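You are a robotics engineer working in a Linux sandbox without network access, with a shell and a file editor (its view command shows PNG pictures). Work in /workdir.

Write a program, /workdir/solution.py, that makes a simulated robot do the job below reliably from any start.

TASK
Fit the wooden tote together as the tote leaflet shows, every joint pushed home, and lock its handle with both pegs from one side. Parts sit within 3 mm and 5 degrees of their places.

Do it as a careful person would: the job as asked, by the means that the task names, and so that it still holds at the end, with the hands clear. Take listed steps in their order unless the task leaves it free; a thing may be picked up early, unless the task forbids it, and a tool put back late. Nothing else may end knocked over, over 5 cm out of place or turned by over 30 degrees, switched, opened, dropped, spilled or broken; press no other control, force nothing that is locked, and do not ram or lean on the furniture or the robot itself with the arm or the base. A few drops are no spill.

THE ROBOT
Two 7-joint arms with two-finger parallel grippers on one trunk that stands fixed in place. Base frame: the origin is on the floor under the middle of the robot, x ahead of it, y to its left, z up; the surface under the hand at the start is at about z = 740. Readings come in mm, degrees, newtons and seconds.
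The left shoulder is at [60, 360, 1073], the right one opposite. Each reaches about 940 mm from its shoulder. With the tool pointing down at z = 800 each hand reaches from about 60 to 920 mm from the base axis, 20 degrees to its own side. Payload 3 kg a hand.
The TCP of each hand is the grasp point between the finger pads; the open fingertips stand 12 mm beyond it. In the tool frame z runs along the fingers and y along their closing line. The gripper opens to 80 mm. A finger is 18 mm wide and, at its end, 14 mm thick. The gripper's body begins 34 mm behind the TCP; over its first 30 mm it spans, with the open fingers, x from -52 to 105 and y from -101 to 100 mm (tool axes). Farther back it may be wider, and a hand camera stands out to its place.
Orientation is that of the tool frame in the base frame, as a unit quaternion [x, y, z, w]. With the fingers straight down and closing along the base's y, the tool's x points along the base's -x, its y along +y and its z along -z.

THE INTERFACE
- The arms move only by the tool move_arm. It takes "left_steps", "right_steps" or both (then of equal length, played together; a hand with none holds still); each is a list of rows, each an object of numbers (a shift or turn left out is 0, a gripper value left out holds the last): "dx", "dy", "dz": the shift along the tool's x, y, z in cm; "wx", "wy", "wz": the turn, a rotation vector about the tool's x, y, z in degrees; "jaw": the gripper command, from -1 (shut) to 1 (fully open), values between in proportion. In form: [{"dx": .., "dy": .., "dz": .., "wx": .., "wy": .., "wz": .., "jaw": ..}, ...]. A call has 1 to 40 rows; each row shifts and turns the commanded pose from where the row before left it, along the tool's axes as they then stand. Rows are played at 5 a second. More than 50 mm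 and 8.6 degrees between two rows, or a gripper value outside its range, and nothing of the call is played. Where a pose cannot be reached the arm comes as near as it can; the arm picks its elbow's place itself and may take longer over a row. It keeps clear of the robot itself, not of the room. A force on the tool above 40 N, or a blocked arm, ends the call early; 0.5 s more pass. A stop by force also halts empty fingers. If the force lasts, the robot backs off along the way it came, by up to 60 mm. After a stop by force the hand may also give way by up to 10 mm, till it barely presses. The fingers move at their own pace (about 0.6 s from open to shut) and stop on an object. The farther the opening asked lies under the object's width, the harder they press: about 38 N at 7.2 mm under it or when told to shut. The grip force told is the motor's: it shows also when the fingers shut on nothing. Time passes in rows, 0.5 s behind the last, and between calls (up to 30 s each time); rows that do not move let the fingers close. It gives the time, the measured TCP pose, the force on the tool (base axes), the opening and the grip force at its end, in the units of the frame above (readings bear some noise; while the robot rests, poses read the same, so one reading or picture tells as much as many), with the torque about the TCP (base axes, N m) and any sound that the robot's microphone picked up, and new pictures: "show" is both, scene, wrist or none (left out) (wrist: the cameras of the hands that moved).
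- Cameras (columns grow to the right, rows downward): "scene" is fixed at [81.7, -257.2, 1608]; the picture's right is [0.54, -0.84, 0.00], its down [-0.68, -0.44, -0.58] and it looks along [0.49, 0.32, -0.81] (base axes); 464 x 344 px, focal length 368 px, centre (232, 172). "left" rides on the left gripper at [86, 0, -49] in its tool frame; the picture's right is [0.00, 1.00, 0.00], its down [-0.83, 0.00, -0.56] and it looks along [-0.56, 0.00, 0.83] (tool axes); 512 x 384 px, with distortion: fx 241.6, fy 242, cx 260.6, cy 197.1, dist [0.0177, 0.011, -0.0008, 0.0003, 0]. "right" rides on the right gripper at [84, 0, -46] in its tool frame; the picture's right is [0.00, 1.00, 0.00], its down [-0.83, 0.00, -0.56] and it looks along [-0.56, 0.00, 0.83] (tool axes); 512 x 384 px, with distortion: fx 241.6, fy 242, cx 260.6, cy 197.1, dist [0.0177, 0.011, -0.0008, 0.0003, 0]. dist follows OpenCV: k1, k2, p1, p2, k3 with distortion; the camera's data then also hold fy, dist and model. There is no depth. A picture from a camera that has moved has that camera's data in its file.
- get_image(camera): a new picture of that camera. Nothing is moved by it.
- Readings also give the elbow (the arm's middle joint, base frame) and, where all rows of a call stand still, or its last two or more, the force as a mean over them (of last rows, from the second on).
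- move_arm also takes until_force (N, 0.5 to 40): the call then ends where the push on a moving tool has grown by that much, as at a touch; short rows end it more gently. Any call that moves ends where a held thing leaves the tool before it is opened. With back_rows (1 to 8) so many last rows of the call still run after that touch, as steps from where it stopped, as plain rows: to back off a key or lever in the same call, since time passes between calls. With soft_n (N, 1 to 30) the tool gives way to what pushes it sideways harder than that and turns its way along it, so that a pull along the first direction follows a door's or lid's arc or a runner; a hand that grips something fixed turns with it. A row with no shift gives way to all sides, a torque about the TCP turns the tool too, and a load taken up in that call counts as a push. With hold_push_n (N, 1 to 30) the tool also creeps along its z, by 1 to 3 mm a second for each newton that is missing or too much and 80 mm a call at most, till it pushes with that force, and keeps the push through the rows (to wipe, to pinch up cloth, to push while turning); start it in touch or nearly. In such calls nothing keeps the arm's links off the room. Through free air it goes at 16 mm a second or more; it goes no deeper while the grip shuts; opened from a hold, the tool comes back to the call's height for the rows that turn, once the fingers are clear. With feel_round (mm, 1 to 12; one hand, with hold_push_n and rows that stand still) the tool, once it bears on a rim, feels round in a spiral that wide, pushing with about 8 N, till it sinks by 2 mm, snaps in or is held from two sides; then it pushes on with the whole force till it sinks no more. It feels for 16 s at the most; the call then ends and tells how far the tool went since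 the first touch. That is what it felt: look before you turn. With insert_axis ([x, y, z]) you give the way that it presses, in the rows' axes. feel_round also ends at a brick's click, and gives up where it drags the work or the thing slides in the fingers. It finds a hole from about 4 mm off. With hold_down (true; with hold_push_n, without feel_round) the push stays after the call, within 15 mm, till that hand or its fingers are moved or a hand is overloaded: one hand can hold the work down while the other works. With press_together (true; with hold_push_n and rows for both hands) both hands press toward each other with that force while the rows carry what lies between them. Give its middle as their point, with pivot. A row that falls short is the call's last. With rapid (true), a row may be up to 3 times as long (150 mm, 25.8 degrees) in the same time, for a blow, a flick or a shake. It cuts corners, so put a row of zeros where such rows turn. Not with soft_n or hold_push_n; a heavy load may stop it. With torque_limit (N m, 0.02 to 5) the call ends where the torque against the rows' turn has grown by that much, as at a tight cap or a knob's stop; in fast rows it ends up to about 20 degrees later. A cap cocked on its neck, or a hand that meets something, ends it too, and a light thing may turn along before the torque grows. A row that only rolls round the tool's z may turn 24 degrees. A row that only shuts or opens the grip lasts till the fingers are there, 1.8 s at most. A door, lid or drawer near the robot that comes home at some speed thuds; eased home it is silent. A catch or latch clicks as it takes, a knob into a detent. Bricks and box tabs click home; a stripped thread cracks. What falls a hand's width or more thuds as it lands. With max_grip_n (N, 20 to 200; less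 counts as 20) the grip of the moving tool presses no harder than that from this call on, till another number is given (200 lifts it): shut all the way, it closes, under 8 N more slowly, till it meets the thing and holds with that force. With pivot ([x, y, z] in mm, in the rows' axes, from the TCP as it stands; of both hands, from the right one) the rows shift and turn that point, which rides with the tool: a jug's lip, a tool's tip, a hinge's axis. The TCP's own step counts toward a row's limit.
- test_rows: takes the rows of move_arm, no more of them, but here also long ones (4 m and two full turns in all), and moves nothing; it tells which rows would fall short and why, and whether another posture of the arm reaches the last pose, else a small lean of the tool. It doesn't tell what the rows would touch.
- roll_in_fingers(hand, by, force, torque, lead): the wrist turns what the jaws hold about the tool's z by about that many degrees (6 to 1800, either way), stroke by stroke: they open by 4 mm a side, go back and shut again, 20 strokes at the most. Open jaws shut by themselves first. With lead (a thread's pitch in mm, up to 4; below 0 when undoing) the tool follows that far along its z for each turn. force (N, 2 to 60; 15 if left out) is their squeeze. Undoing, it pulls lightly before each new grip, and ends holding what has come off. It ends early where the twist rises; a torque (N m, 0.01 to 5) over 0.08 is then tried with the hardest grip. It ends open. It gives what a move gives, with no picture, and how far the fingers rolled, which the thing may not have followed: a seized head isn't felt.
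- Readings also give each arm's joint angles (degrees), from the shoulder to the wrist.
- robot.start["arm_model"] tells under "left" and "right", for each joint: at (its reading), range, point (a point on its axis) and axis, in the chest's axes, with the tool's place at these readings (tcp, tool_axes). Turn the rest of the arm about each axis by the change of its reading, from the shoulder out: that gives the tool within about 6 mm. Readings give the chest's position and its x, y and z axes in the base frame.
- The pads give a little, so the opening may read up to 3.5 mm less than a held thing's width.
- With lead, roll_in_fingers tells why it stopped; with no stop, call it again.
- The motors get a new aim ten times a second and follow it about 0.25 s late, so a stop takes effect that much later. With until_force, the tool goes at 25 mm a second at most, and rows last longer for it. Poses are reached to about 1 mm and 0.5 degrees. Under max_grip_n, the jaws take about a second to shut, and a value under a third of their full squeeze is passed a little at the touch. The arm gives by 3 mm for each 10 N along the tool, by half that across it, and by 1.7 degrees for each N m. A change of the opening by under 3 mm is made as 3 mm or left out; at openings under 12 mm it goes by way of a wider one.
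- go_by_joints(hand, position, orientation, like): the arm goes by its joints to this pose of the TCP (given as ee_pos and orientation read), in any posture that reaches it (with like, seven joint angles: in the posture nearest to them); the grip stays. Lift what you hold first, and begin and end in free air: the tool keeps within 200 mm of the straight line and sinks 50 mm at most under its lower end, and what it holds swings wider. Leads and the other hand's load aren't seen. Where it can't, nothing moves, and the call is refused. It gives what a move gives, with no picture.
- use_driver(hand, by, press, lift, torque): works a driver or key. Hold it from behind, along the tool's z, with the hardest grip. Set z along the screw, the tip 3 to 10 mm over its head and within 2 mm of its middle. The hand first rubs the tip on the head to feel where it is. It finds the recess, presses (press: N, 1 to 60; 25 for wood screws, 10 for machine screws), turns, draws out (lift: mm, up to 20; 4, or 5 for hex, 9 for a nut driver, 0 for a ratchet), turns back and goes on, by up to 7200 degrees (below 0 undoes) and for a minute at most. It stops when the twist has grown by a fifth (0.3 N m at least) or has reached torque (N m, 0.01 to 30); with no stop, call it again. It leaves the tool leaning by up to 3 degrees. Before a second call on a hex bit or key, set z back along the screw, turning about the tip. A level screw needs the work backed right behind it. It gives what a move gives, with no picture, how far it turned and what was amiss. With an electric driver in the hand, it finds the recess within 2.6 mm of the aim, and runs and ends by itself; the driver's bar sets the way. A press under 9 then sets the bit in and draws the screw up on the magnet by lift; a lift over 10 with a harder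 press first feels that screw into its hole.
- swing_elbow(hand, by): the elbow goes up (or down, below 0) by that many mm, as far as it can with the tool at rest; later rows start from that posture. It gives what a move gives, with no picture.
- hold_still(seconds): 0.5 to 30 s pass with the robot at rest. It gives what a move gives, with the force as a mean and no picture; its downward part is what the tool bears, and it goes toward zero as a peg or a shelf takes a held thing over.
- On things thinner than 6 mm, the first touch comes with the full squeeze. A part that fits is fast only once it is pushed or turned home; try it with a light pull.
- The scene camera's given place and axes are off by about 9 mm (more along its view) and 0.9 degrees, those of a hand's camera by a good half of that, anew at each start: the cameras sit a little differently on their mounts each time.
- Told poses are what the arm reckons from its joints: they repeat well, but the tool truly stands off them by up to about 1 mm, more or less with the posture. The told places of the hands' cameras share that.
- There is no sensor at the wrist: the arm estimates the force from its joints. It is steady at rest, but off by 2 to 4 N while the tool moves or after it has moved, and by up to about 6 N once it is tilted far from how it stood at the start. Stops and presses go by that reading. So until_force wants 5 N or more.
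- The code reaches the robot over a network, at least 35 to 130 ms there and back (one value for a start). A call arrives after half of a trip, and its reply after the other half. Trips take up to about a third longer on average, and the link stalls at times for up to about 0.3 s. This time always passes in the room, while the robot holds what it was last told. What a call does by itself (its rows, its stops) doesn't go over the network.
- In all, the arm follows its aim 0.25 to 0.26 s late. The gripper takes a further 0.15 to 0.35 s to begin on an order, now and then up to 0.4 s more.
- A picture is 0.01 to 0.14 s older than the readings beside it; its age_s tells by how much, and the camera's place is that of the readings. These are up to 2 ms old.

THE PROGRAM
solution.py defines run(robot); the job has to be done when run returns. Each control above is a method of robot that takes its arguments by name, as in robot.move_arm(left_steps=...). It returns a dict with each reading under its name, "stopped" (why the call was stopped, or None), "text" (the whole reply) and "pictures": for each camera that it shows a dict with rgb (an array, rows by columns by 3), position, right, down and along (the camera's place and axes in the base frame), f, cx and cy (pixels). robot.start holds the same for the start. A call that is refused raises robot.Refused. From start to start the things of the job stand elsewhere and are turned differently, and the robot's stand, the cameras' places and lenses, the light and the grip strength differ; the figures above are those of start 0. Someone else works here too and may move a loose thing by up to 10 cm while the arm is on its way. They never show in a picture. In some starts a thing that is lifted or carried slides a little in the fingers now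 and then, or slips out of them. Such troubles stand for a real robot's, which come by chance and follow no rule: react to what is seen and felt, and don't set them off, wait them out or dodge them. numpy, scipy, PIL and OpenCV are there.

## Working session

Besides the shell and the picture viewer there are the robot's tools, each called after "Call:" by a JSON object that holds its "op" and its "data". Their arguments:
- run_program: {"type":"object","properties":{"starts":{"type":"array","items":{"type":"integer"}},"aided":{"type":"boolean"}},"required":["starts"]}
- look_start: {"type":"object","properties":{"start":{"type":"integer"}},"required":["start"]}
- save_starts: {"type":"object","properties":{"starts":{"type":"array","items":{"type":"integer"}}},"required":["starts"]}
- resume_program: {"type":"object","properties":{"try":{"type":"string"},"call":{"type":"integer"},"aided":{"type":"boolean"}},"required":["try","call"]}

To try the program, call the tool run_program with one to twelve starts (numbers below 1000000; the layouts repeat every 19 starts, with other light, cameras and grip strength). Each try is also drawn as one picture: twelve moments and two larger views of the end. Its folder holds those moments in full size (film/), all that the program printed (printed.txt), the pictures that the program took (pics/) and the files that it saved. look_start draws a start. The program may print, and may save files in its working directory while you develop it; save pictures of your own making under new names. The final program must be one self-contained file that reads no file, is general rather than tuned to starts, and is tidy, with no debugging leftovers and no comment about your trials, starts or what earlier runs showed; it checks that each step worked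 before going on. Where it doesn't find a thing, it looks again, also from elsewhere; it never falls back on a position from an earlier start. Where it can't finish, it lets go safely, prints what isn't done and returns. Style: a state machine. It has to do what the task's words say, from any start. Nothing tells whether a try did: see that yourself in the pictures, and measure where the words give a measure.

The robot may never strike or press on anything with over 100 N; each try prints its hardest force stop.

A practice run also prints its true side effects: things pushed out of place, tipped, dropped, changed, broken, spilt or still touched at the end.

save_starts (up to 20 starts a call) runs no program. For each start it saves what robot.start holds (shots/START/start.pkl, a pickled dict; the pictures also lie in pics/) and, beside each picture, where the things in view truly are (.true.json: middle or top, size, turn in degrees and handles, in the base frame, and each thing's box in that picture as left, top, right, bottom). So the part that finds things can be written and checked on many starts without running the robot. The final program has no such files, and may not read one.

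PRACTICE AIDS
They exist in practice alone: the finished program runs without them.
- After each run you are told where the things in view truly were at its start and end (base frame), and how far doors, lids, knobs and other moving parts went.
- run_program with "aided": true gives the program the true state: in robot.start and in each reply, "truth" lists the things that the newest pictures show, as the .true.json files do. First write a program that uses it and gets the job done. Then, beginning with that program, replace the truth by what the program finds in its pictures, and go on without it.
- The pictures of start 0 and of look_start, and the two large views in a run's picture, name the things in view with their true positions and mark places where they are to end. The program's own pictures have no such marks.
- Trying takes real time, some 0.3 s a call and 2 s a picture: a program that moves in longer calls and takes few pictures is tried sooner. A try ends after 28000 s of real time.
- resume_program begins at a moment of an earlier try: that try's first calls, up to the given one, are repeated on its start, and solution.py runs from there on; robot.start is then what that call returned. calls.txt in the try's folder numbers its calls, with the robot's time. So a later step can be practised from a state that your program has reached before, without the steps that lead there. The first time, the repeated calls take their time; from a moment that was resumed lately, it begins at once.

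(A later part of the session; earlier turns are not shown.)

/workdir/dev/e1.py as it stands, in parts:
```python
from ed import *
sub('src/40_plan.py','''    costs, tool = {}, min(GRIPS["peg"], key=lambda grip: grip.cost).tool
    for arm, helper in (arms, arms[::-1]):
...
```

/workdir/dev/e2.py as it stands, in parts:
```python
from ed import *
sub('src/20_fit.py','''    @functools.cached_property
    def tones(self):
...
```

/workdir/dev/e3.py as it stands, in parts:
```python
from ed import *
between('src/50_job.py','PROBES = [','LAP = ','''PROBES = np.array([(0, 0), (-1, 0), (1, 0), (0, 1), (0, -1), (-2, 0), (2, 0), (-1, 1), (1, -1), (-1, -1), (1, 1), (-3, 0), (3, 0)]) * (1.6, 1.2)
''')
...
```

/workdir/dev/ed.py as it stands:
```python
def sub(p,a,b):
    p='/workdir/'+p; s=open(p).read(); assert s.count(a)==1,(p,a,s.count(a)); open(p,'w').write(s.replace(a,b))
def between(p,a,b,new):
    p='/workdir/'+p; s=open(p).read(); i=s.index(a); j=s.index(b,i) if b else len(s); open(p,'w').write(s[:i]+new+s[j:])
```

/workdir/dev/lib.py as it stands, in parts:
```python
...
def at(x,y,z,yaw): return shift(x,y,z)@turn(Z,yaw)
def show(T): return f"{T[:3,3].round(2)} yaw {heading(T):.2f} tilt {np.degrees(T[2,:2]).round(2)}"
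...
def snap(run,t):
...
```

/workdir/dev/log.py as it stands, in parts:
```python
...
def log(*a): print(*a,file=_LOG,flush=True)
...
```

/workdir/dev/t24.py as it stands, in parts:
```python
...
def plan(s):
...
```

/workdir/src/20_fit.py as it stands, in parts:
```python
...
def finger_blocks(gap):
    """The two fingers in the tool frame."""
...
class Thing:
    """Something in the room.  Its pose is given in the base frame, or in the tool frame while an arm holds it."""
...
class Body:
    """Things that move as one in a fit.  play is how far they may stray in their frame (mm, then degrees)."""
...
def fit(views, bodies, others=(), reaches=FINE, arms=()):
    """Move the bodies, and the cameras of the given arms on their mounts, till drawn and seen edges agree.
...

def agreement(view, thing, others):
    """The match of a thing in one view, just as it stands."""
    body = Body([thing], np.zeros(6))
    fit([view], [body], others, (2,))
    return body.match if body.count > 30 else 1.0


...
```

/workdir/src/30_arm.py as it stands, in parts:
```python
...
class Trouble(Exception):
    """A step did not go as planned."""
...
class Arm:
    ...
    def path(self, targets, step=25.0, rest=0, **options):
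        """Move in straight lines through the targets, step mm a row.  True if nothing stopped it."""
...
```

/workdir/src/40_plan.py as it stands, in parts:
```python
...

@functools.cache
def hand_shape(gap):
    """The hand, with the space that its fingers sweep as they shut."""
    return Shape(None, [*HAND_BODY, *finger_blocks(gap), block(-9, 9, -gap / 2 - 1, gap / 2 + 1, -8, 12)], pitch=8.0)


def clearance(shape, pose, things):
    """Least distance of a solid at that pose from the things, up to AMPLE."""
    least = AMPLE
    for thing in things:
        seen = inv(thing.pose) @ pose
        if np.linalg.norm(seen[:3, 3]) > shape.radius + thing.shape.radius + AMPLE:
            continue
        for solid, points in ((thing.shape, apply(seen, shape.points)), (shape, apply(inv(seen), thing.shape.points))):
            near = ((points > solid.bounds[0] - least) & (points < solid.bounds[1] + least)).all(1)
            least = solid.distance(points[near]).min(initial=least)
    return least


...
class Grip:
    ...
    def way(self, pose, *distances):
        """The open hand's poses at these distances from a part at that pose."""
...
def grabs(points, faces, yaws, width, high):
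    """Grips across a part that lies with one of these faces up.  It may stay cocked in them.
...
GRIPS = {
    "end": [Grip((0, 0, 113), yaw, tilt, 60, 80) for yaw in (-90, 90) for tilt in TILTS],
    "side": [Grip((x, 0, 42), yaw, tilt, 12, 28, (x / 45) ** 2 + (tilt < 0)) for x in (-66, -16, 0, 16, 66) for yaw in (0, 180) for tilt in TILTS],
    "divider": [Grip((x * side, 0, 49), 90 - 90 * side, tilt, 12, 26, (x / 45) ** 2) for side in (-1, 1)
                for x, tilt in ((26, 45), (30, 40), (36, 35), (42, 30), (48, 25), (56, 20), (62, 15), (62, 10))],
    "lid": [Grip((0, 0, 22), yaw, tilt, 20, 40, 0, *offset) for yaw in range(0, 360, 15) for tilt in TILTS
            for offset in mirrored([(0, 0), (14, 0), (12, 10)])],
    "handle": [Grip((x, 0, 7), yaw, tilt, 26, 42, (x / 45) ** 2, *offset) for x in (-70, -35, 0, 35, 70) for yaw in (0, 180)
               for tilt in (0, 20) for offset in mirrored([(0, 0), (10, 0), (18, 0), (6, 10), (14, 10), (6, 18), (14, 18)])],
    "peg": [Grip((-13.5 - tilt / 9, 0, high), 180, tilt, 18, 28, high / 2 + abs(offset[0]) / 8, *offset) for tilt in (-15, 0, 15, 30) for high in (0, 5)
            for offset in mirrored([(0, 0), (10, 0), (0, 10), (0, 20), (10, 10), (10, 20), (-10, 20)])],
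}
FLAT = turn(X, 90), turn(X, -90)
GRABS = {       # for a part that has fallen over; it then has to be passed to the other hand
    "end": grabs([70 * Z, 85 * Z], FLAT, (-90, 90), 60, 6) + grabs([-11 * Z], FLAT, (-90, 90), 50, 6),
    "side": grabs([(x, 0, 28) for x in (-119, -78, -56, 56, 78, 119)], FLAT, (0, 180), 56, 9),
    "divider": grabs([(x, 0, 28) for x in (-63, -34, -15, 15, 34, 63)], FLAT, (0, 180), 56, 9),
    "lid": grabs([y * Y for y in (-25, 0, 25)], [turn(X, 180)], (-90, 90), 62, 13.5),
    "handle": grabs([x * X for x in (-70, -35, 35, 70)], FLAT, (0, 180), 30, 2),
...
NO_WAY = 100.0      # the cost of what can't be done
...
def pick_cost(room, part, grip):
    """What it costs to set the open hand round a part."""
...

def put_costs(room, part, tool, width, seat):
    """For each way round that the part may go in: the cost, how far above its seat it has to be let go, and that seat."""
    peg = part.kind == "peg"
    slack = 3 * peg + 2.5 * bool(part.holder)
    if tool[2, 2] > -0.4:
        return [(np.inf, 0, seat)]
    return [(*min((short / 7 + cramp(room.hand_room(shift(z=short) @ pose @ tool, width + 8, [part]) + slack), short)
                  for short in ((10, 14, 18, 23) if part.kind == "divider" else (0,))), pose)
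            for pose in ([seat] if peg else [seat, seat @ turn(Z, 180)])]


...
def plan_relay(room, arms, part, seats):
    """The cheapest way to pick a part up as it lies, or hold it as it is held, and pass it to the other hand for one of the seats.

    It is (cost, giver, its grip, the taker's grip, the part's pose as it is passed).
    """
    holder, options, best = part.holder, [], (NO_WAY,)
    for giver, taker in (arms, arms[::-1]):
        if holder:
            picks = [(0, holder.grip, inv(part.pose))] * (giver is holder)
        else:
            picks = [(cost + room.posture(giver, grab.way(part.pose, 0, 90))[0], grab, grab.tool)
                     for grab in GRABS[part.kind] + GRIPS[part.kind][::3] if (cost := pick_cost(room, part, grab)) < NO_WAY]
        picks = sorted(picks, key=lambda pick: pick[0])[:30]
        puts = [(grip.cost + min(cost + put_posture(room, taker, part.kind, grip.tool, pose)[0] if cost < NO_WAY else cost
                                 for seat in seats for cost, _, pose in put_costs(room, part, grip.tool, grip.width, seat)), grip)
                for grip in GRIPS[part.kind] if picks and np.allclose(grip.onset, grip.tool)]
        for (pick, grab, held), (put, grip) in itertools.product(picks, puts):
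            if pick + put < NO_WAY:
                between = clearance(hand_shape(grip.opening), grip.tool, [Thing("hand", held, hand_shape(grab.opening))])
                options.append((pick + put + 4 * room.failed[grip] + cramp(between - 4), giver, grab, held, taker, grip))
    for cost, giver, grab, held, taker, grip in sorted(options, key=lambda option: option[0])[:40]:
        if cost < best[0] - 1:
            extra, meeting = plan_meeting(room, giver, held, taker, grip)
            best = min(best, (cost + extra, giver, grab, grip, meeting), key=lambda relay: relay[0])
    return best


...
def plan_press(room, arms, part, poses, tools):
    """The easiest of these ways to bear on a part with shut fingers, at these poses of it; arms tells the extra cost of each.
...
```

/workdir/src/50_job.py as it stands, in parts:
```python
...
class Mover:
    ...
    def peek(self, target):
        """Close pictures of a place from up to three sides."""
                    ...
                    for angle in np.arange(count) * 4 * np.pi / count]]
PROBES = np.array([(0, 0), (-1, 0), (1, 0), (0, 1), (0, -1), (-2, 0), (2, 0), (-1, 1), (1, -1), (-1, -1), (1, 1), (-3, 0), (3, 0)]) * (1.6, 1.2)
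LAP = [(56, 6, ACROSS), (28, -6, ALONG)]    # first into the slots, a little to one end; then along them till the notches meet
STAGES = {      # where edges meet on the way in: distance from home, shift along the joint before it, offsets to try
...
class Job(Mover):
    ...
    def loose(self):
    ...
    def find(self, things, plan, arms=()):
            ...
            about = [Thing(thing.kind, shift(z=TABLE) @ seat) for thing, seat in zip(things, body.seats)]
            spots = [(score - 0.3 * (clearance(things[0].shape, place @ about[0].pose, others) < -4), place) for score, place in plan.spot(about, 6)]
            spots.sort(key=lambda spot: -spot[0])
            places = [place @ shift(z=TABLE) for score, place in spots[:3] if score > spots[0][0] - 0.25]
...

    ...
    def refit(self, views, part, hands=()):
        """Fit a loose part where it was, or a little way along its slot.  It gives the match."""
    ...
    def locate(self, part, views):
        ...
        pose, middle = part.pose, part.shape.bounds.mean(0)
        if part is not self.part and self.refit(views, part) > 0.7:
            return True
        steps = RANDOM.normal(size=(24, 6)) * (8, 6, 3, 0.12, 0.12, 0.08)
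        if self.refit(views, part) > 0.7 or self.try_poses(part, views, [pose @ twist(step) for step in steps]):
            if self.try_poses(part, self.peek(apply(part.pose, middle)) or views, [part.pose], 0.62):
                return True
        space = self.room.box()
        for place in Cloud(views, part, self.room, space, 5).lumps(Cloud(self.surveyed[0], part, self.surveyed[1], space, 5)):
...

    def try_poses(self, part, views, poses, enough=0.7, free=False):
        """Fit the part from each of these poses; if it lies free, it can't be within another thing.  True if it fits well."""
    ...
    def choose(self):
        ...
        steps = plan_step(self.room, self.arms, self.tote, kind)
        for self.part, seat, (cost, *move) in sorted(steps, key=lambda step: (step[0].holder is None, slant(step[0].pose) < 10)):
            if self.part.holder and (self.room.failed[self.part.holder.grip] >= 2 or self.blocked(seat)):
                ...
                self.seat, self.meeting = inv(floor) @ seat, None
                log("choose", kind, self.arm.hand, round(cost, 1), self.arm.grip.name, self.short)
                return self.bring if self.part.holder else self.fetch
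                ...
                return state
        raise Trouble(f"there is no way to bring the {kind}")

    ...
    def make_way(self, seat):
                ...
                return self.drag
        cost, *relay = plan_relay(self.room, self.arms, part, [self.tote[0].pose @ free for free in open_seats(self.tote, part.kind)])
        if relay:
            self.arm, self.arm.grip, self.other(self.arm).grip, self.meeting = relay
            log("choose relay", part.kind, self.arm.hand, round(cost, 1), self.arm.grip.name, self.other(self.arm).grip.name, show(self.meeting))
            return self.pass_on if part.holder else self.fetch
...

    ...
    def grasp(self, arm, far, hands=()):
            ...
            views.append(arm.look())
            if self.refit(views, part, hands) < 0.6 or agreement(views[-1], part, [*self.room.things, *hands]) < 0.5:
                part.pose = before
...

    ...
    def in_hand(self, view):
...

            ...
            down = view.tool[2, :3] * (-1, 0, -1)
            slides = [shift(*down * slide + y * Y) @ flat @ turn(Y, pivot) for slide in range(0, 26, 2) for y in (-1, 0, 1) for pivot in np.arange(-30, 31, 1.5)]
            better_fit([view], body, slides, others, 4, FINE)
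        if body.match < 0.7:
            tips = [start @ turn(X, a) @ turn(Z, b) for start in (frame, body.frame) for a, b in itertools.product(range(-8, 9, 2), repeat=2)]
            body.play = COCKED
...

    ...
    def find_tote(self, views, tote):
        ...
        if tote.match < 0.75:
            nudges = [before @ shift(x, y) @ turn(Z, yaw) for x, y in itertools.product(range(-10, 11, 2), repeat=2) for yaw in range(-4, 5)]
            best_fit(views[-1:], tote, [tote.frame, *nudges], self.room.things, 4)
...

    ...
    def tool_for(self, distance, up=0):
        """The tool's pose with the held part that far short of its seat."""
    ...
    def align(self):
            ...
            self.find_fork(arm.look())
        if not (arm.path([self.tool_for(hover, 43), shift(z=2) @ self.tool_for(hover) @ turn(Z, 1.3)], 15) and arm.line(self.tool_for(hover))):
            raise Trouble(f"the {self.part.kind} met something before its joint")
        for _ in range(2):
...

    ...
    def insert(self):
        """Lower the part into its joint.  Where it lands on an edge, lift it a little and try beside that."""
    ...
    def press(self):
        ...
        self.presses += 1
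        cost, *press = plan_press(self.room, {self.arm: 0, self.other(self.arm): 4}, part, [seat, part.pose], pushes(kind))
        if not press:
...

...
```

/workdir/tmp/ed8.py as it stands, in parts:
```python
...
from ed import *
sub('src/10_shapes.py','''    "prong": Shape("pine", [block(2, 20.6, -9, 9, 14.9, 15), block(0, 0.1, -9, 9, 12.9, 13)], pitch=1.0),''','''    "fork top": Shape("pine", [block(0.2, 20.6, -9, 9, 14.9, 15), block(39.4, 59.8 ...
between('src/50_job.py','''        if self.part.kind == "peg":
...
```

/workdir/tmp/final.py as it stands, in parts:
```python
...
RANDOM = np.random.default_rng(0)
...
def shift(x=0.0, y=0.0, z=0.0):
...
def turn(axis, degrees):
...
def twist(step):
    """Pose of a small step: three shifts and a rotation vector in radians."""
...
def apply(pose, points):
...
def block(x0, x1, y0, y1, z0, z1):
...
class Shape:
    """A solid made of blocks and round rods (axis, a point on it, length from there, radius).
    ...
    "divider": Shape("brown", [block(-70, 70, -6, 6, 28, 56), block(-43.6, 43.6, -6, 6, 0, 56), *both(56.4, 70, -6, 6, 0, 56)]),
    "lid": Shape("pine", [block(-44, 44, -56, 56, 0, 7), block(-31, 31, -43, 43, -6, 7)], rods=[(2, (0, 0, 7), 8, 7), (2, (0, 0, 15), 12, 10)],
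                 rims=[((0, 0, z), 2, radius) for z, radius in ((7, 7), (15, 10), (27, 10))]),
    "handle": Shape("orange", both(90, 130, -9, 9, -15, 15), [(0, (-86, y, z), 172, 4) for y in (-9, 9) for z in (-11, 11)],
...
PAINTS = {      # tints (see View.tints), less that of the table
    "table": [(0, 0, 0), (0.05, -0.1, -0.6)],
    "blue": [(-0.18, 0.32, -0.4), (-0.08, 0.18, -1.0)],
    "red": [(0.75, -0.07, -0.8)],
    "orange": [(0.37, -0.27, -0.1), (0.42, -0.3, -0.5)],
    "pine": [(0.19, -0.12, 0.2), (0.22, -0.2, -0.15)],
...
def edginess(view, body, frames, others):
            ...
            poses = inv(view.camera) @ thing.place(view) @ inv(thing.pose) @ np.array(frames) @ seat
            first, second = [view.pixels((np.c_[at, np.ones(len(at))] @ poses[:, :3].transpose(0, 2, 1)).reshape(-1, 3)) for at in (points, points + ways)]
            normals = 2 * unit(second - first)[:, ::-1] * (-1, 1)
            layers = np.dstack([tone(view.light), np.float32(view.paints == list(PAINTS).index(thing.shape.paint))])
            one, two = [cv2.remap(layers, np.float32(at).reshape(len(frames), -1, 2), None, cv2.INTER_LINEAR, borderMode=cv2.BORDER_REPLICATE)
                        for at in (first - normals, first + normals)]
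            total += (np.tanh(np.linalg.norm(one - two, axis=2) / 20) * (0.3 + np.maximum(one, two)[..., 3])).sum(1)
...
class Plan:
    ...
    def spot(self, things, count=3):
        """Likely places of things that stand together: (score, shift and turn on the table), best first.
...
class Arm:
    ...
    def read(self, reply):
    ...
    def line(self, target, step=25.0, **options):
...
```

```bash
cd /workdir && grep -n "agreement" src/*.py | cut -c1-140; grep -n "def finger_blocks" -A8 src/*.py | cut -c1-200; python - <<'E'
import sys; sys.path.insert(0,'dev')
from ed import *
J='src/50_job.py'; P='src/40_plan.py'; F='src/20_fit.py'
sub(F,'''def agreement(view, thing, others):
    """The match of a thing in one view, just as it stands."""
    body = Body([thing], np.zeros(6))
    fit([view], [body], others, (2,))''','''def agreement(views, thing, others):
    """The match of a thing just as it stands."""
    body = Body([thing], np.zeros(6))
    fit(views, [body], others, (2,))''')
sub(J,'agreement(views[-1], part,','agreement(views[-1:], part,')
sub(J,'''        if part is not self.part and self.refit(views, part) > 0.7:
            return True
        steps = RANDOM.normal(size=(24, 6)) * (8, 6, 3, 0.12, 0.12, 0.08)
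        if self.refit(views, part) > 0.7 or self.try_poses(part, views, [pose @ twist(step) for step in steps]):
            if self.try_poses(part, self.peek(apply(part.pose, middle)) or views, [part.pose], 0.62):
                return True
''','''        if part is not self.part and (agreement(views, part, self.room.things) > 0.55 or self.refit(views, part) > 0.7):
            return True
        jolts = [np.eye(4), *map(twist, RANDOM.normal(size=(23, 6)) * (8, 6, 3, 0.12, 0.12, 0.08))]
        if self.refit(views, part) > 0.7 or self.try_poses(part, views, pose @ jolts):
            if self.try_poses(part, self.peek(apply(part.pose, middle)) or views, part.pose @ jolts[:8], 0.62):
                return True
''')
sub(J,'''        raise Trouble(f"there is no way to bring the {kind}")''','''        self.part = steps[self.troubles % len(steps)][0]        # each gets a closer look in turn
        raise Trouble(f"there is no way to bring the {kind}")''')
sub(P,'''def clearance(shape, pose, things):''','''@functools.cache
def finger_shape(gap):
    return Shape(None, finger_blocks(gap))


def clearance(shape, pose, things):''')
sub(P,'''def put_costs(''','''def gets_round(part, grip):
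    """Whether the open fingers get round the part without meeting it."""
    return all(clearance(finger_shape(grip.opening), tool, [part]) > 2 for tool in grip.way(part.pose, 0, 12, 24))


def put_costs(''')
sub(P,'''if (cost := pick_cost(room, part, grab)) < NO_WAY]
        picks = sorted''','''if (cost := pick_cost(room, part, grab)) < NO_WAY and gets_round(part, grab)]
        picks = sorted''')
sub(P,'''grabs([70 * Z, 85 * Z], FLAT''','''grabs([72 * Z, 80 * Z, 90 * Z], FLAT''')
E
cd dev; cat > t59.py <<'E'
from lib import *
J=snap('058_start132',169.5); p=J.loose()[1]; print(show(p.pose))
for g in GRABS['end']:
    if g.cost<=0.4 and pick_cost(J.room,p,g)<100: print(g.name,round(g.cost,1),[round(clearance(finger_shape(g.opening),t,[p]),1) for t in g.way(p.pose,0,12,24)])
for k,pose in (('side',at(0,0,746,0)@turn(X,90)),('divider',at(0,0,746,0)@turn(X,90)),('end',at(0,0,749,0)@turn(X,90)),('lid',at(0,0,760,0)@turn(X,165)),('handle',at(0,0,753,0)@turn(X,90)),('peg',at(0,0,756,0)@turn(Y,-90))):
    t=Thing(k,pose); G=[g for g in GRABS[k] if (pose@g.onset)[2,2]<-0.5]; print(k,len(G),sum(gets_round(t,g) for g in G),[gets_round(t,g) for g in G if g.cost==0])
E
python t59.py
```

```text
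src/20_fit.py:251:def agreement(view, thing, others):
src/50_job.py:442:            if self.refit(views, part, hands) < 0.6 or agreement(views[-1], part, [*self.room.things, *hands]) < 0.5:
src/20_fit.py:3:def finger_blocks(gap):
src/20_fit.py-4-    """The two fingers in the tool frame."""
src/20_fit.py-5-    parts = [(-9, 9, 0, 14, -8, 12), (-10, 10, 6, 22, -20, -4), (-11, 11, 0, 27, -36, -20)]
src/20_fit.py-6-    return [block(x0, x1, *sorted((side * (gap / 2 + y0), side * (gap / 2 + y1))), z0, z1)
src/20_fit.py-7-            for side in (-1, 1) for x0, x1, y0, y1, z0, z1 in parts]
src/20_fit.py-8-
src/20_fit.py-9-
src/20_fit.py-10-PAINTS = {      # tints (see View.tints), less that of the table
src/20_fit.py-11-    "table": [(0, 0, 0), (0.05, -0.1, -0.6)],
[656.92 354.18 817.81] yaw -34.13 tilt [-15.1   52.04]
(array([ 0.,  6., 72.]), 0, 0, 0, 0) 0.0 [np.float64(6.1), np.float64(3.0), np.float64(7.6)]
(array([ 0., -2., 72.]), 0, 0, 0, 0) -1.0 [np.float64(6.0), np.float64(3.0), np.float64(-0.4)]
(array([ 0.  ,  0.22, 72.  ]), 0, -20, 0, 0) -0.7 [np.float64(2.0), np.float64(3.1), np.float64(3.2)]
(array([ 0.  ,  0.22, 72.  ]), 0, 20, 0, 0) -0.7 [np.float64(3.4), np.float64(-0.6), np.float64(3.7)]
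(array([ 0.,  6., 72.]), 0, 0, 0, 0) 0.0 [np.float64(6.1), np.float64(3.0), np.float64(7.6)]
(array([ 0., -2., 72.]), 0, 0, 0, 0) -1.0 [np.float64(6.0), np.float64(3.0), np.float64(-0.4)]
(array([ 0.  ,  0.22, 72.  ]), 0, 20, 0, 0) -0.7 [np.float64(2.0), np.float64(3.1), np.float64(3.2)]
(array([ 0.  ,  2.44, 72.  ]), 0, 40, 0, 0) 0.3 [np.float64(-2.0), np.float64(2.2), np.float64(7.4)]
(array([ 0.,  6., 80.]), 0, 0, 0, 0) 0.0 [np.float64(10.0), np.float64(10.0), np.float64(10.3)]
(array([ 0., -2., 80.]), 0, 0, 0, 0) -1.0 [np.float64(10.0), np.float64(10.0), np.float64(6.9)]
(array([ 0.  ,  0.22, 80.  ]), 0, -20, 0, 0) -0.7 [np.float64(9.3), np.float64(9.6), np.float64(10.0)]
(array([ 0.  ,  0.22, 80.  ]), 0, 20, 0, 0) -0.7 [np.float64(10.0), np.float64(7.4), np.float64(6.5)]
(array([ 0.,  6., 80.]), 0, 0, 0, 0) 0.0 [np.float64(10.0), np.float64(10.0), np.float64(10.3)]
(array([ 0., -2., 80.]), 0, 0, 0, 0) -1.0 [np.float64(10.0), np.float64(10.0), np.float64(6.9)]
(array([ 0.  ,  0.22, 80.  ]), 0, 20, 0, 0) -0.7 [np.float64(9.3), np.float64(9.6), np.float64(10.0)]
(array([ 0.  ,  2.44, 80.  ]), 0, 40, 0, 0) 0.3 [np.float64(3.2), np.float64(8.3), np.float64(10.2)]
(array([ 0.,  6., 90.]), 0, 0, 0, 0) 0.0 [np.float64(10.0), np.float64(10.0), np.float64(12.6)]
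(array([ 0., -2., 90.]), 0, 0, 0, 0) -1.0 [np.float64(10.0), np.float64(10.0), np.float64(10.0)]
(array([ 0.  ,  0.22, 90.  ]), 0, -20, 0, 0) -0.7 [np.float64(10.0), np.float64(10.0), np.float64(10.0)]
(array([ 0.  ,  0.22, 90.  ]), 0, 20, 0, 0) -0.7 [np.float64(10.0), np.float64(10.0), np.float64(10.0)]
(array([ 0.,  6., 90.]), 0, 0, 0, 0) 0.0 [np.float64(10.0), np.float64(10.0), np.float64(12.6)]
(array([ 0., -2., 90.]), 0, 0, 0, 0) -1.0 [np.float64(10.0), np.float64(10.0), np.float64(10.0)]
(array([ 0.  ,  0.22, 90.  ]), 0, 20, 0, 0) -0.7 [np.float64(10.0), np.float64(10.0), np.float64(10.0)]
(array([ 0.  ,  2.44, 90.  ]), 0, 40, 0, 0) 0.3 [np.float64(10.0), np.float64(10.0), np.float64(10.1)]
side 360 360 [True, True, True, True, True, True, True, True, True, True, True, True]
divider 360 360 [True, True, True, True, True, True, True, True, True, True, True, True]
end 240 142 [True, True, True, True, True, True, False, False]
lid 180 12 [False, False, False, False, False, False]
handle 240 240 [True, True, True, True, True, True, True, True]
peg 240 240 [True, True, True, True, True, True, True, True]
```

```bash
cd /workdir && python - <<'E'
import sys; sys.path.insert(0,'dev')
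from ed import *
P='src/40_plan.py'
sub(P,'''tool, [part]) > 2 for tool in grip.way''','''tool, [part]) > 1 for tool in grip.way''')
sub(P,'''grabs([72 * Z, 80 * Z, 90 * Z], FLAT''','''grabs([78 * Z, 90 * Z], FLAT''')
E
cd dev; python t59.py | tail -6; cd ..; grep -n "^== " runs/061_start134/log.txt | sed -n '1,14p' | tr '\n' ';'; tail -1 runs/060*/log.txt; grep "real=" runs/060*/log.txt | tail -1;  grep "real=" runs/061*/log.txt | tail -1;  grep "real=" runs/062*/log.txt | tail -1
```

```text
side 360 360 [True, True, True, True, True, True, True, True, True, True, True, True]
divider 360 360 [True, True, True, True, True, True, True, True, True, True, True, True]
end 180 110 [True, True, True, True, True, True]
lid 180 30 [True, True, True, True, True, True]
handle 240 240 [True, True, True, True, True, True, True, True]
peg 240 240 [True, True, True, True, True, True, True, True]
1:== choose t=431.3 real=397;3:== fetch t=431.3 real=401;9:== choose t=454.4 real=424;11:== pass_on t=454.4 real=425;16:== choose t=485.6 real=461;18:== bring t=485.6 real=461;19:== align t=489.8 real=467;29:== insert t=501.1 real=484;39:== release t=514.9 real=505;40:== check t=518.2 real=508;43:== choose t=519.2 real=509;45:== fetch t=519.2 real=510;51:== bring t=537.5 real=528;52:== align t=542.0 real=535;END 1169.3
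== finish t=1163.2 real=1607
== finish t=1076.0 real=1038
== finish t=1862.1 real=839
```

```bash
cd /workdir && cp -r src tmp/src_bak11 && sed -n 1,63p src/00_head.py; sed -n '1,/^class Body/p' src/20_fit.py; cat src/25_spot.py; cat dev/final.py
```

```text
"""Fit the wooden tote together: ends, sides, dividers, lid, handle and two locking pegs.

Lengths are in mm.  Poses are 4 x 4 matrices.  Parts are found by fitting their drawings to the
edges in the hand cameras' pictures; grasps are planned against those drawings.
"""
import collections
import copy
import functools
import itertools

import cv2
import numpy as np
from scipy import fft, ndimage
from scipy.spatial import cKDTree
from scipy.spatial.transform import Rotation

HANDS = ("left", "right")
TABLE = 740.0
X, Y, Z = np.eye(3)
RANDOM = np.random.default_rng(0)


# ---------------------------------------------------------------- poses

def shift(x=0.0, y=0.0, z=0.0):
    pose = np.eye(4)
    pose[:3, 3] = x, y, z
    return pose


def spin(vector):
    """Rotation matrix of a rotation vector in radians."""
    return cv2.Rodrigues(np.asarray(vector, float))[0]


def turn(axis, degrees):
    pose = np.eye(4)
    pose[:3, :3] = spin(axis * np.radians(degrees))
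    return pose


def twist(step):
    """Pose of a small step: three shifts and a rotation vector in radians."""
    pose = shift(*step[:3])
    pose[:3, :3] = spin(step[3:])
    return pose


def untwist(pose):
    return np.r_[pose[:3, 3], Rotation.from_matrix(pose[:3, :3]).as_rotvec()]


inv = np.linalg.inv


def apply(pose, points):
    return points @ pose[:3, :3].T + pose[:3, 3]


def unit(vectors):
    return vectors / np.maximum(np.linalg.norm(vectors, axis=-1, keepdims=True), 1e-9)


# ---------------------------------------------------------------- pictures and fitting

def finger_blocks(gap):
    """The two fingers in the tool frame."""
    parts = [(-9, 9, 0, 14, -8, 12), (-10, 10, 6, 22, -20, -4), (-11, 11, 0, 27, -36, -20)]
    return [block(x0, x1, *sorted((side * (gap / 2 + y0), side * (gap / 2 + y1))), z0, z1)
            for side in (-1, 1) for x0, x1, y0, y1, z0, z1 in parts]


PAINTS = {      # tints (see View.tints), less that of the table
    "table": [(0, 0, 0), (0.05, -0.1, -0.6)],
    "blue": [(-0.18, 0.32, -0.4), (-0.08, 0.18, -1.0)],
    "red": [(0.75, -0.07, -0.8)],
    "orange": [(0.37, -0.27, -0.1), (0.42, -0.3, -0.5)],
    "pine": [(0.19, -0.12, 0.2), (0.22, -0.2, -0.15)],
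    "brown": [(0.33, -0.08, -0.7), (0.3, -0.12, -1.2)],
    "white": [(0.07, 0.1, 0.3)],
}
GAMMA = 1.9


def tone(light):
    """Light on a scale in which edges in the shade stand out as well."""
    return 16 * light ** (0.5 / GAMMA)


class View:
    """A picture of a hand camera, with the tool's pose and opening at that moment."""

    def __init__(self, arm, picture, tool, gap):
        self.arm, self.tool, self.rgb = arm, tool, picture["rgb"]
        self.focal = np.array([picture["f"], picture.get("fy", picture["f"])])
        self.centre = np.array([picture["cx"], picture["cy"]]) - 0.5
        self.lens = np.array(picture.get("dist", np.zeros(5)), float)
        self.size, self.load = np.array(self.rgb.shape[1::-1]), arm.load
        self.fingers = np.array(finger_blocks(gap)) + np.array([[-1.5], [1.5]])

    def light(self):
        """The picture in linear light, where a blurred edge lies midway between its sides."""
        return cv2.GaussianBlur((self.rgb.astype(np.float32) + 4) ** GAMMA, (0, 0), 0.6)

    def tints(self):
        """For each pixel: log red/green, log blue/green and log green."""
        red, green, blue = cv2.split(np.log(cv2.blur(self.rgb, (2, 2)).astype(np.float32) + 4))
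        return np.dstack([red - green, blue - green, green])

    def paints(self):
        """For each pixel, the number of the nearest of PAINTS."""
        tint, weights = self.tints() - np.float32(self.arm.table_tint), np.float32([1, 1, 0.04])
        return np.argmin([np.min([(tint - np.float32(shade)) ** 2 @ weights for shade in shades], 0) for shades in PAINTS.values()], 0).astype(np.int8)

    @property
    def camera(self):
        return self.tool @ self.arm.mount

    def pixels(self, local):
        """Pixels of points in the camera's frame."""
        depth = np.maximum(local[:, 2], 1e-3)
        x, y = (local[:, 0] / depth).clip(-2, 2), (local[:, 1] / depth).clip(-2, 2)
        k1, k2, p1, p2, k3 = self.lens
        r2 = x * x + y * y
        gain = 1 + r2 * (k1 + r2 * (k2 + r2 * k3))
        bent = np.stack([x * gain + 2 * p1 * x * y + p2 * (r2 + 2 * x * x), y * gain + p1 * (r2 + 2 * y * y) + 2 * p2 * x * y], 1)
        return bent * self.focal + self.centre

    def project(self, points):
        """Pixels of points in the base frame, and which of them the picture holds clear of the fingers."""
        local = apply(inv(self.camera), points)
        pixels = self.pixels(local)
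        shown = (local[:, 2] > 15) & (pixels > 3).all(1) & (pixels < self.size - 4).all(1)
        low = np.nonzero(shown & (pixels[:, 1] > 0.65 * self.size[1]))[0]
        eye = self.arm.mount[:3, 3]
        shown[low] = ~crosses(self.fingers, eye, apply(inv(self.tool), points[low]) - eye + 1e-6)
        return pixels, shown


def balance(arm, views):
    """Learn from some wide views which tint the table has in that arm's camera."""
    spots, tints = np.stack(np.meshgrid(range(380, 800, 6), range(-300, 500, 6), TABLE), -1).reshape(-1, 3), [arm.table_tint]
    for view in views:
        if view.arm is arm:
            pixels, shown = view.project(spots)
            columns, rows = np.rint(pixels[shown]).astype(int).T
            tints.append(view.tints()[rows, columns])
    tints = np.vstack(tints)
    strays = np.linalg.norm((tints - np.median(tints, 0))[:, :2], axis=1)
    arm.table_tint = np.median(tints[strays <= np.median(strays)], 0)


class Thing:
    """Something in the room.  Its pose is given in the base frame, or in the tool frame while an arm holds it."""

    def __init__(self, kind, pose, shape=None):
        self.kind, self.shape, self.pose, self.holder = kind, shape or SHAPES[kind], pose, None

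    def place(self, view=None):
        """The pose in the base frame, now or in that view."""
        if self.holder is None:
            return self.pose
        return (view.tool if view and view.arm is self.holder else self.holder.pose) @ self.pose

    def hides(self, view, points, slack):
        back = inv(self.place(view))
        return self.shape.hides(apply(back, view.camera[:3, 3]), apply(back, points), slack)


def visible_edges(view, thing, others):
    """Edge points of a thing that the view shows, and their directions, in the thing's frame."""
    pose = thing.place(view)
    eye = apply(inv(pose), view.camera[:3, 3])
    points, ways = thing.shape.edges(eye)
    world = apply(pose, points)
    shown = view.project(world)[1] & (world[:, 2] > TABLE - 4)
    for other in others:
        slack = 0.35 if other is thing else -3 if other.holder and not thing.holder else 0.9
        shown[shown] = ~other.hides(view, world[shown], slack)
    for aside in (-8, 8) if thing.holder else ():       # on a face that is seen edge-on, one edge would be taken for another
        shown[shown] = ~thing.shape.hides(eye + aside * thing.pose[1, :3], points[shown])
    return points[shown], ways[shown]


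def find_edges(light, pixels, normals, reach):
    """Offset along each normal to the likeliest edge within reach pixels, and that edge's contrast."""
    steps = np.arange(-reach - 1, reach + 1.01, 0.5)
    across = normals[:, ::-1] * (-1, 1)
    profile = 0
    for aside in (-1.5, 0, 1.5):
        at = (pixels[:, None] + steps[:, None] * normals[:, None] + aside * across[:, None]).astype(np.float32)
        profile = profile + cv2.remap(light, at[..., 0], at[..., 1], cv2.INTER_LINEAR, borderMode=cv2.BORDER_REPLICATE) / 3
    slope, contrast = [np.linalg.norm(line[:, 2:] - line[:, :-2], axis=2) for line in (profile, tone(profile))]
    peaks = (slope[:, 1:-1] >= slope[:, 2:]) & (slope[:, 1:-1] > slope[:, :-2])
    merit = np.sqrt(contrast[:, 1:-1]) * peaks * np.exp(-(steps[2:-2] / reach) ** 2)
    best, rows = merit.argmax(1) + 1, np.arange(len(pixels))
    before, peak, after = slope[rows, best - 1], slope[rows, best], slope[rows, best + 1]
    fine = (0.5 * (before - after) / np.minimum(before - 2 * peak + after, -1e-6)).clip(-1, 1)
    return steps[best + 1] + 0.5 * fine, contrast[rows, best] * (merit.max(1) > 0)


class Body:
# ---------------------------------------------------------------- searching the pictures

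CELL = 4.0
WORKTOP = (280, 1000, -460, 860)        # the searched area: x from, to, y from, to
LOOKS = {"pine": ("pine", "orange"), "orange": ("orange", "pine"), "red": ("red",), "brown": ("brown", "orange")}    # what a paint may be taken for


class Plan:
    """What some views show on level grids over an area of the table."""

    def __init__(self, views, area=WORKTOP):
        self.views, self.levels = views, {}
        self.xs, self.ys = np.arange(area[0], area[1], CELL), np.arange(area[2], area[3], CELL)

    def shares(self, paint, height):
        """For each cell at that height: the weight of the views that show the paint there, and of all that show the cell."""
        if height not in self.levels:
            cells = np.stack(np.meshgrid(self.xs, self.ys, height, indexing="ij"), -1).reshape(-1, 3)
            shares = np.zeros((len(PAINTS), len(cells)), np.float32)
            for view in self.views:
                pixels, shown = view.project(cells)
                if view.load:
                    shown &= ~view.load.hides(view, cells, -2)
                columns, rows = np.rint(pixels[shown]).astype(int).T
                shares[view.paints[rows, columns], shown] += unit(view.camera[:3, 3] - cells[shown])[:, 2] ** 4
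            self.levels[height] = shares.reshape(-1, len(self.xs), len(self.ys))
        return self.levels[height][list(PAINTS).index(paint)], self.levels[height].sum(0)

    def spot(self, things, count=3):
        """Likely places of things that stand together: (score, shift and turn on the table), best first.

        The things are given as they would rest about the origin.  A place scores where the views show
        the paint of each top face on that face, and at least one view shows another paint beside it.
        """
        boxes = [(np.sort(apply(thing.pose, box), 0), "brown" if thing.kind == "lid" and k > 1 else thing.shape.paint)
                 for thing in things for k, box in enumerate(thing.shape.hull)]
        half = int(max(np.linalg.norm(np.abs(box[:, :2]).max(0)) for box, _ in boxes) / CELL) + 5
        steps = CELL * np.arange(-half, half + 1)
        cells = np.stack(np.meshgrid(steps, steps, indexing="ij"), -1)
        terms, covered, weight = [], np.zeros(cells.shape[:2], bool), 0
        for top, paint in sorted({(round(box[1, 2]), paint) for box, paint in boxes}, reverse=True):
            away = np.min([np.maximum(box[0, :2] - cells, cells - box[1, :2]).max(2) for box, own in boxes
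                           if own == paint and round(box[1, 2]) >= top], 0)
            inside, outside = (away <= 0) & ~covered, (away > 4) & (away < 16) & ~covered
            covered |= inside
            if inside.sum() > 15:
                painted, seen = self.shares(paint, top - 2)
                worth = np.float32(inside.sum() ** 0.25)
                terms.append((painted / (seen + 0.03), inside * worth / np.float32(inside.sum())))
                terms.append((-((painted + 0.02) / (seen + 0.04)) ** 3, outside * worth / np.float32(outside.sum())))
                weight += worth
        size = [cv2.getOptimalDFTSize(len(axis) + half) for axis in (self.xs, self.ys)]
        spectra = [fft.rfft2(evidence, size) for evidence, _ in terms]
        best, best_turn = np.full((len(self.xs), len(self.ys)), -1.0), 0
        for degrees in range(0, 360, 6):
            warp = cv2.getRotationMatrix2D((half, half), degrees + 180, 1)
            total = sum(spectrum * fft.rfft2(cv2.warpAffine(pattern, warp, pattern.shape), size) for spectrum, (_, pattern) in zip(spectra, terms))
            score = fft.irfft2(total, size)[half:half + len(self.xs), half:half + len(self.ys)] / weight
            best_turn, best = np.where(score > best, degrees, best_turn), np.maximum(score, best)
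        places = []
        for _ in range(count):
            i, j = np.unravel_index(best.argmax(), best.shape)
            places.append((best[i, j], shift(self.xs[i], self.ys[j]) @ turn(Z, best_turn[i, j])))
            best[max(i - 5, 0):i + 6, max(j - 5, 0):j + 6] = -1
        return places

    def bare(self):
        """The middles of the cells where the bare table is seen."""
        cells = np.stack(np.meshgrid(self.xs, self.ys, indexing="ij"), -1)
        return cells[ndimage.binary_opening(self.shares("table", TABLE)[0] > 0)]

    def wall(self):
        """How far to the left the table top is seen to reach."""
        beyond = (np.sum(self.shares("table", TABLE)[0] > 0, 0) < 20) & (self.ys > 400)
        return self.ys[np.nonzero(beyond)[0].min(initial=len(self.ys) - 1)] - CELL

    def leaflet(self):
        """How far ahead the foot of the leaflets stands."""
        painted, seen = self.shares("white", TABLE)
        white = ndimage.binary_opening(painted > 0.7 * seen, np.ones((3, 8))) & (self.xs[:, None] > 650)
        return self.xs[np.nonzero(white.sum(1) > 25)[0].min(initial=len(self.xs) - 1)] - CELL


class Cloud:
    """For each point in a box, how the views speak for (1) or against (-1) a part's paint that no known thing accounts for."""

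    def __init__(self, views, part, room, box, pitch):
        self.shape, self.corner, self.pitch = part.shape, box[0], pitch
        known, table = [thing for thing in room.things if thing is not part], room.box()[:, :2]
        cells = np.stack(np.meshgrid(*[np.arange(low, high, pitch) for low, high in box.T], indexing="ij"), -1)
        self.cells = cells.reshape(-1, 3)
        ayes, noes = np.zeros((2, len(self.cells)))
        for view in views:
            pixels, shown = view.project(self.cells)
            for thing in known:
                shown[shown] = ~thing.hides(view, self.cells[shown], -2)
            columns, rows = np.rint(pixels[shown]).astype(int).T
            painted = shown.copy()
            painted[shown] = np.isin(view.paints[rows, columns], [list(PAINTS).index(paint) for paint in LOOKS[part.shape.paint]])
            noes += shown & ~painted
            rays = self.cells - view.camera[:3, 3]
            feet = self.cells + rays * (self.cells[:, 2:] - TABLE) / (-rays[:, 2:]).clip(1)
            painted &= ((feet[:, :2] > table[0]) & (feet[:, :2] < table[1])).all(1)
            for thing in known:
                if set(LOOKS.get(thing.shape.paint, ())) & set(LOOKS[part.shape.paint]):
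                    painted[painted] = ~thing.hides(view, feet[painted], -3)
            ayes += painted
        votes = ((ayes - 2 * noes) / (ayes + noes + 1)).clip(-1, 1)
        for thing in known:
            local = apply(inv(thing.place()), self.cells)
            near = ((local > thing.shape.bounds[0]) & (local < thing.shape.bounds[1])).all(1)
            near[near] = thing.shape.distance(local[near]) < -1.5
            votes[near] = -1
        self.votes = votes.reshape(cells.shape[:3])

    def lumps(self, earlier):
        """The middles of the thickest lumps of the paint that an earlier cloud did not have."""
        new = self.votes - ndimage.maximum_filter(earlier.votes, 3).clip(0.3)
        mass = ndimage.gaussian_filter(new.clip(0), self.shape.radius / 6 / self.pitch, mode="constant").ravel()
        for _ in range(3):
            if mass.max() > 0:
                yield (middle := self.cells[mass.argmax()])
                mass[np.linalg.norm((self.cells - middle)[:, :2], axis=1) < self.shape.radius] = 0

    def poses(self):
        """Poses in which the part lies well within the paint, by a random search: some free ones, and some flat on the table."""
        middle = self.shape.bounds.mean(0)
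        points = self.shape.grid[self.shape.distance(self.shape.grid) < 0.5] - middle
        points = 0.94 * RANDOM.permutation(points)[:250]

        def worth(places, turns):
            at = (places[:, None] + points @ turns.as_matrix().transpose(0, 2, 1) - self.corner) / self.pitch
            return ndimage.map_coordinates(self.votes, at.reshape(-1, 3).T, order=1, cval=-1).reshape(len(places), -1).mean(1)

        odds = self.votes.ravel().clip(0) ** 4 + 1e-9
        places, turns = RANDOM.choice(self.cells, 8000, p=odds / odds.sum()), Rotation.random(8000, RANDOM)
        worths = worth(places, turns)
        for keep, size in zip(np.geomspace(600, 100, 70).astype(int), np.geomspace(7, 0.5, 70)):
            best = np.argsort(-worths)[:keep]
            places, turns, worths = places[best], turns[best], worths[best]
            steps = RANDOM.normal(0, size, (keep, 6)) * (RANDOM.random((keep, 6)) < 0.5)
            trial = places + steps[:, :3], turns * Rotation.from_rotvec(steps[:, 3:] / (self.shape.bounds[1] - middle)[[2, 0, 0]])
            better = (found := worth(*trial)) > worths
            places[better], turns[better], worths[better] = trial[0][better], trial[1][better], found[better]

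        def best_of(places, turns, count):
            poses = []
            for k in np.argsort(-worth(places, turns)):
                pose = twist(np.r_[places[k], turns[k].as_rotvec()]) @ shift(*-middle)
                if len(poses) < count and all(np.abs(apply(pose, points) - apply(other, points)).max() > 8 for other in poses):
                    poses.append(pose)
            return poses

        poses, headings = best_of(places, turns, 12), np.arctan2(*turns.apply(X).T[1::-1])
        for roll in np.arange(4) * np.pi / 2:
            flat = Rotation.from_rotvec(headings[:, None] * Z) * Rotation.from_rotvec(roll * X)
            heights = TABLE + np.abs(flat.as_matrix()[:, 2]) @ (self.shape.bounds[1] - middle)
            poses += best_of(np.c_[places[:, :2], heights], flat, 3)
        return poses


def kit():
    """The things as they are laid out, in groups that stand together about the origin."""
    board = TABLE + 20
    return [
        [Thing("floor", shift(z=TABLE + 18))],
        [Thing("long stand", shift(z=TABLE)), *[Thing("divider", shift(0, y, board)) for y in (-77, -27)],
         *[Thing("end", shift(0, y, board)) for y in (25, 77)]],
        [Thing("short stand", shift(z=TABLE)), *[Thing("side", shift(0, y, board)) for y in (-26, 26)]],
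        [Thing("peg rest", shift(z=TABLE)), *[Thing("peg", shift(-27, y, board)) for y in (-24.5, 24.5)]],
        [Thing("lid", shift(z=TABLE + 6))],
        [Thing("handle", shift(z=TABLE + 15))],
    ]


"""final.py [out]: the sources without their logging."""
import glob,re,sys,os,ast
os.chdir('/workdir')
s=''.join(open(f).read() for f in sorted(glob.glob('src/*.py')))
s=''.join(l for l in s.splitlines(True) if not re.match(r'\s*(log\(|snapshot\(|self\.name = )',l))
def sub(a,b):
    global s
    assert s.count(a)==1,(a,s.count(a)); s=s.replace(a,b)
sub('Refused as why:','Refused:')
sub('        body.first = np.eye(4)\n','')
s=s.rstrip('\n')+'''


def run(robot):
    job = Job(robot)
    job.run(job.survey)
'''
ast.parse(s); open(sys.argv[1] if len(sys.argv)>1 else 'solution.py','w').write(s)
```

```bash
cd /workdir && cat > dev/lint.py <<'E'
import ast,sys,re
src=open(sys.argv[1]).read(); T=ast.parse(src)
for f in ast.walk(T):
    if isinstance(f,ast.FunctionDef):
        st={n.id for n in ast.walk(f) if isinstance(n,ast.Name) and isinstance(n.ctx,ast.Store)}|{a.arg for a in f.args.args}
        ld={n.id for n in ast.walk(f) if isinstance(n,ast.Name) and isinstance(n.ctx,ast.Load)}
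        if (u:=st-ld-{'_','self'}): print('unused in',f.name,u)
names=[n.name for n in ast.walk(T) if isinstance(n,(ast.FunctionDef,ast.ClassDef))]+[n.id for s in T.body if isinstance(s,ast.Assign) for t in s.targets for n in ast.walk(t) if isinstance(n,ast.Name)]+[n.attr for n in ast.walk(T) if isinstance(n,ast.Attribute) and isinstance(n.ctx,ast.Store)]
for n in set(names):
    if len(re.findall(r'\b'+n+r'\b',src))<2: print('once',n)
import builtins,symtable
top=symtable.symtable(src,'s','exec'); G={s.get_name() for s in top.get_symbols() if s.is_assigned() or s.is_imported() or s.is_namespace()}
def walk(t):
    for s in t.get_symbols():
        if s.is_global() and s.get_name() not in G and not hasattr(builtins,s.get_name()): print('undefined',s.get_name(),t.get_name())
    for c in t.get_children(): walk(c)
walk(top)
for i,l in enumerate(src.splitlines(),1):
    if len(l)>int(sys.argv[2]): print(i,len(l),l.strip()[:70])
E
python dev/final.py tmp/f.py && python dev/lint.py tmp/f.py 140; wc tmp/f.py
```

```text
unused in choose {'cost'}
unused in make_way {'cost'}
unused in press {'cost'}
219 143 "lid": Shape("pine", [block(-44, 44, -56, 56, 0, 7), block(-31, 31, -4
286 151 return np.argmin([np.min([(tint - np.float32(shade)) ** 2 @ weights fo
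458 155 first, second = [view.pixels((np.c_[at, np.ones(len(at))] @ poses[:, :
461 142 one, two = [cv2.remap(layers, np.float32(at).reshape(len(frames), -1, 
523 148 LOOKS = {"pine": ("pine", "orange"), "orange": ("orange", "pine"), "re
575 147 total = sum(spectrum * fft.rfft2(cv2.warpAffine(pattern, warp, pattern
1025 147 "side": [Grip((x, 0, 42), yaw, tilt, 12, 28, (x / 45) ** 2 + (tilt < 0
1032 152 "peg": [Grip((-13.5 - tilt / 9, 0, high), 180, tilt, 18, 28, high / 2 
1224 151 for grab in GRABS[part.kind] + GRIPS[part.kind][::3] if (cost := pick_
1502 144 PROBES = np.array([(0, 0), (-1, 0), (1, 0), (0, 1), (0, -1), (-2, 0), 
1568 149 spots = [(score - 0.3 * (clearance(things[0].shape, place @ about[0].p
1870 161 slides = [shift(*down * slide + y * Y) @ flat @ turn(Y, pivot) for sli
1873 142 tips = [start @ turn(X, a) @ turn(Z, b) for start in (frame, body.fram
1901 141 nudges = [before @ shift(x, y) @ turn(Z, yaw) for x, y in itertools.pr
1947 143 if not (arm.path([self.tool_for(hover, 43), shift(z=2) @ self.tool_for
  2160  14059 110691 tmp/f.py
```

```bash
cd /workdir && python - <<'E'
import sys; sys.path.insert(0,'dev')
from ed import *
J='src/50_job.py'; P='src/40_plan.py'; F='src/20_fit.py'; S='src/25_spot.py'; H='src/10_shapes.py'
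sub(J,'for self.part, seat, (cost, *move) in','for self.part, seat, (_, *move) in')
sub(J,'log("choose", kind, self.arm.hand, round(cost, 1)','log("choose", kind, self.arm.hand, round(_, 1)')
sub(J,'        cost, *relay = plan_relay(','        _, *relay = plan_relay(')
sub(J,'self.arm.hand, round(cost, 1), self.arm.grip.name, self.other','self.arm.hand, round(_, 1), self.arm.grip.name, self.other')
sub(J,'        cost, *press = plan_press(','        _, *press = plan_press(')
sub(H,'''block(-31, 31, -43, 43, -6, 7)], rods=[(2, (0, 0, 7), 8, 7), (2, (0, 0, 15), 12, 10)],''','''block(-31, 31, -43, 43, -6, 7)],
                 rods=[(2, (0, 0, 7), 8, 7), (2, (0, 0, 15), 12, 10)],''')
sub(F,'''        return np.argmin([np.min([(tint - np.float32(shade)) ** 2 @ weights for shade in shades], 0) for shades in PAINTS.values()], 0).astype(np.int8)''',
'''        misses = [np.min([(tint - np.float32(shade)) ** 2 @ weights for shade in shades], 0) for shades in PAINTS.values()]
        return np.argmin(misses, 0).astype(np.int8)''')
sub(F,'''.reshape(-1, 3)) for at in (points, points + ways)]''','''.reshape(-1, 3))
                             for at in (points, points + ways)]''')
sub(F,'''            one, two = [cv2.remap(layers, np.float32(at).reshape(len(frames), -1, 2), None, cv2.INTER_LINEAR, borderMode=cv2.BORDER_REPLICATE)
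                        for at in (first - normals, first + normals)]''','''            one, two = [cv2.remap(layers, np.float32(at).reshape(len(frames), -1, 2), None, cv2.INTER_LINEAR,
                                  borderMode=cv2.BORDER_REPLICATE) for at in (first - normals, first + normals)]''')
sub(S,'''LOOKS = {"pine": ("pine", "orange"), "orange": ("orange", "pine"), "red": ("red",), "brown": ("brown", "orange")}    # what a paint may be taken for''',
'''LOOKS = {       # what a paint may be taken for
    "pine": ("pine", "orange"), "orange": ("orange", "pine"), "red": ("red",), "brown": ("brown", "orange"),
}''')
sub(S,'''size) for spectrum, (_, pattern) in zip(spectra, terms))''','''size)
                        for spectrum, (_, pattern) in zip(spectra, terms))''')
sub(P,'''(x / 45) ** 2 + (tilt < 0)) for x in''','''(x / 45) ** 2 + (tilt < 0))
             for x in''')
sub(P,'''*offset) for tilt in (-15, 0, 15, 30) for high in (0, 5)
''','''*offset)
            for tilt in (-15, 0, 15, 30) for high in (0, 5)
''')
sub(P,'''                     for grab in GRABS[part.kind] + GRIPS[part.kind][::3] if (cost''','''                     for grab in GRABS[part.kind] + GRIPS[part.kind][::3]
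                     if (cost''')
sub(J,'''PROBES = np.array([(0, 0), (-1, 0), (1, 0), (0, 1), (0, -1), (-2, 0), (2, 0), (-1, 1), (1, -1), (-1, -1), (1, 1), (-3, 0), (3, 0)]) * (1.6, 1.2)''',
'''PROBES = np.array([(0, 0), (-1, 0), (1, 0), (0, 1), (0, -1), (-2, 0), (2, 0),
                   (-1, 1), (1, -1), (-1, -1), (1, 1), (-3, 0), (3, 0)]) * (1.6, 1.2)''')
sub(J,'''others) < -4), place) for score, place in plan.spot(about, 6)]''','''others) < -4), place)
                     for score, place in plan.spot(about, 6)]''')
sub(J,'''@ turn(Y, pivot) for slide in range(0, 26, 2)''','''@ turn(Y, pivot)
                      for slide in range(0, 26, 2)''')
sub(J,'''@ turn(Z, b) for start in (frame, body.frame)''','''@ turn(Z, b)
                    for start in (frame, body.frame)''')
sub(J,'''@ turn(Z, yaw) for x, y in itertools.product(range(-10, 11, 2)''','''@ turn(Z, yaw)
                      for x, y in itertools.product(range(-10, 11, 2)''')
sub(J,'''        if not (arm.path([self.tool_for(hover, 43), shift(z=2) @ self.tool_for(hover) @ turn(Z, 1.3)], 15) and arm.line(self.tool_for(hover))):
''','''        tool = self.tool_for(hover)
        if not (arm.path([shift(z=43) @ tool, shift(z=2) @ tool @ turn(Z, 1.3)], 15) and arm.line(tool)):
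''')
E
python dev/final.py tmp/f.py && python dev/lint.py tmp/f.py 140; python dev/build.py
```

```text
(no output)
```

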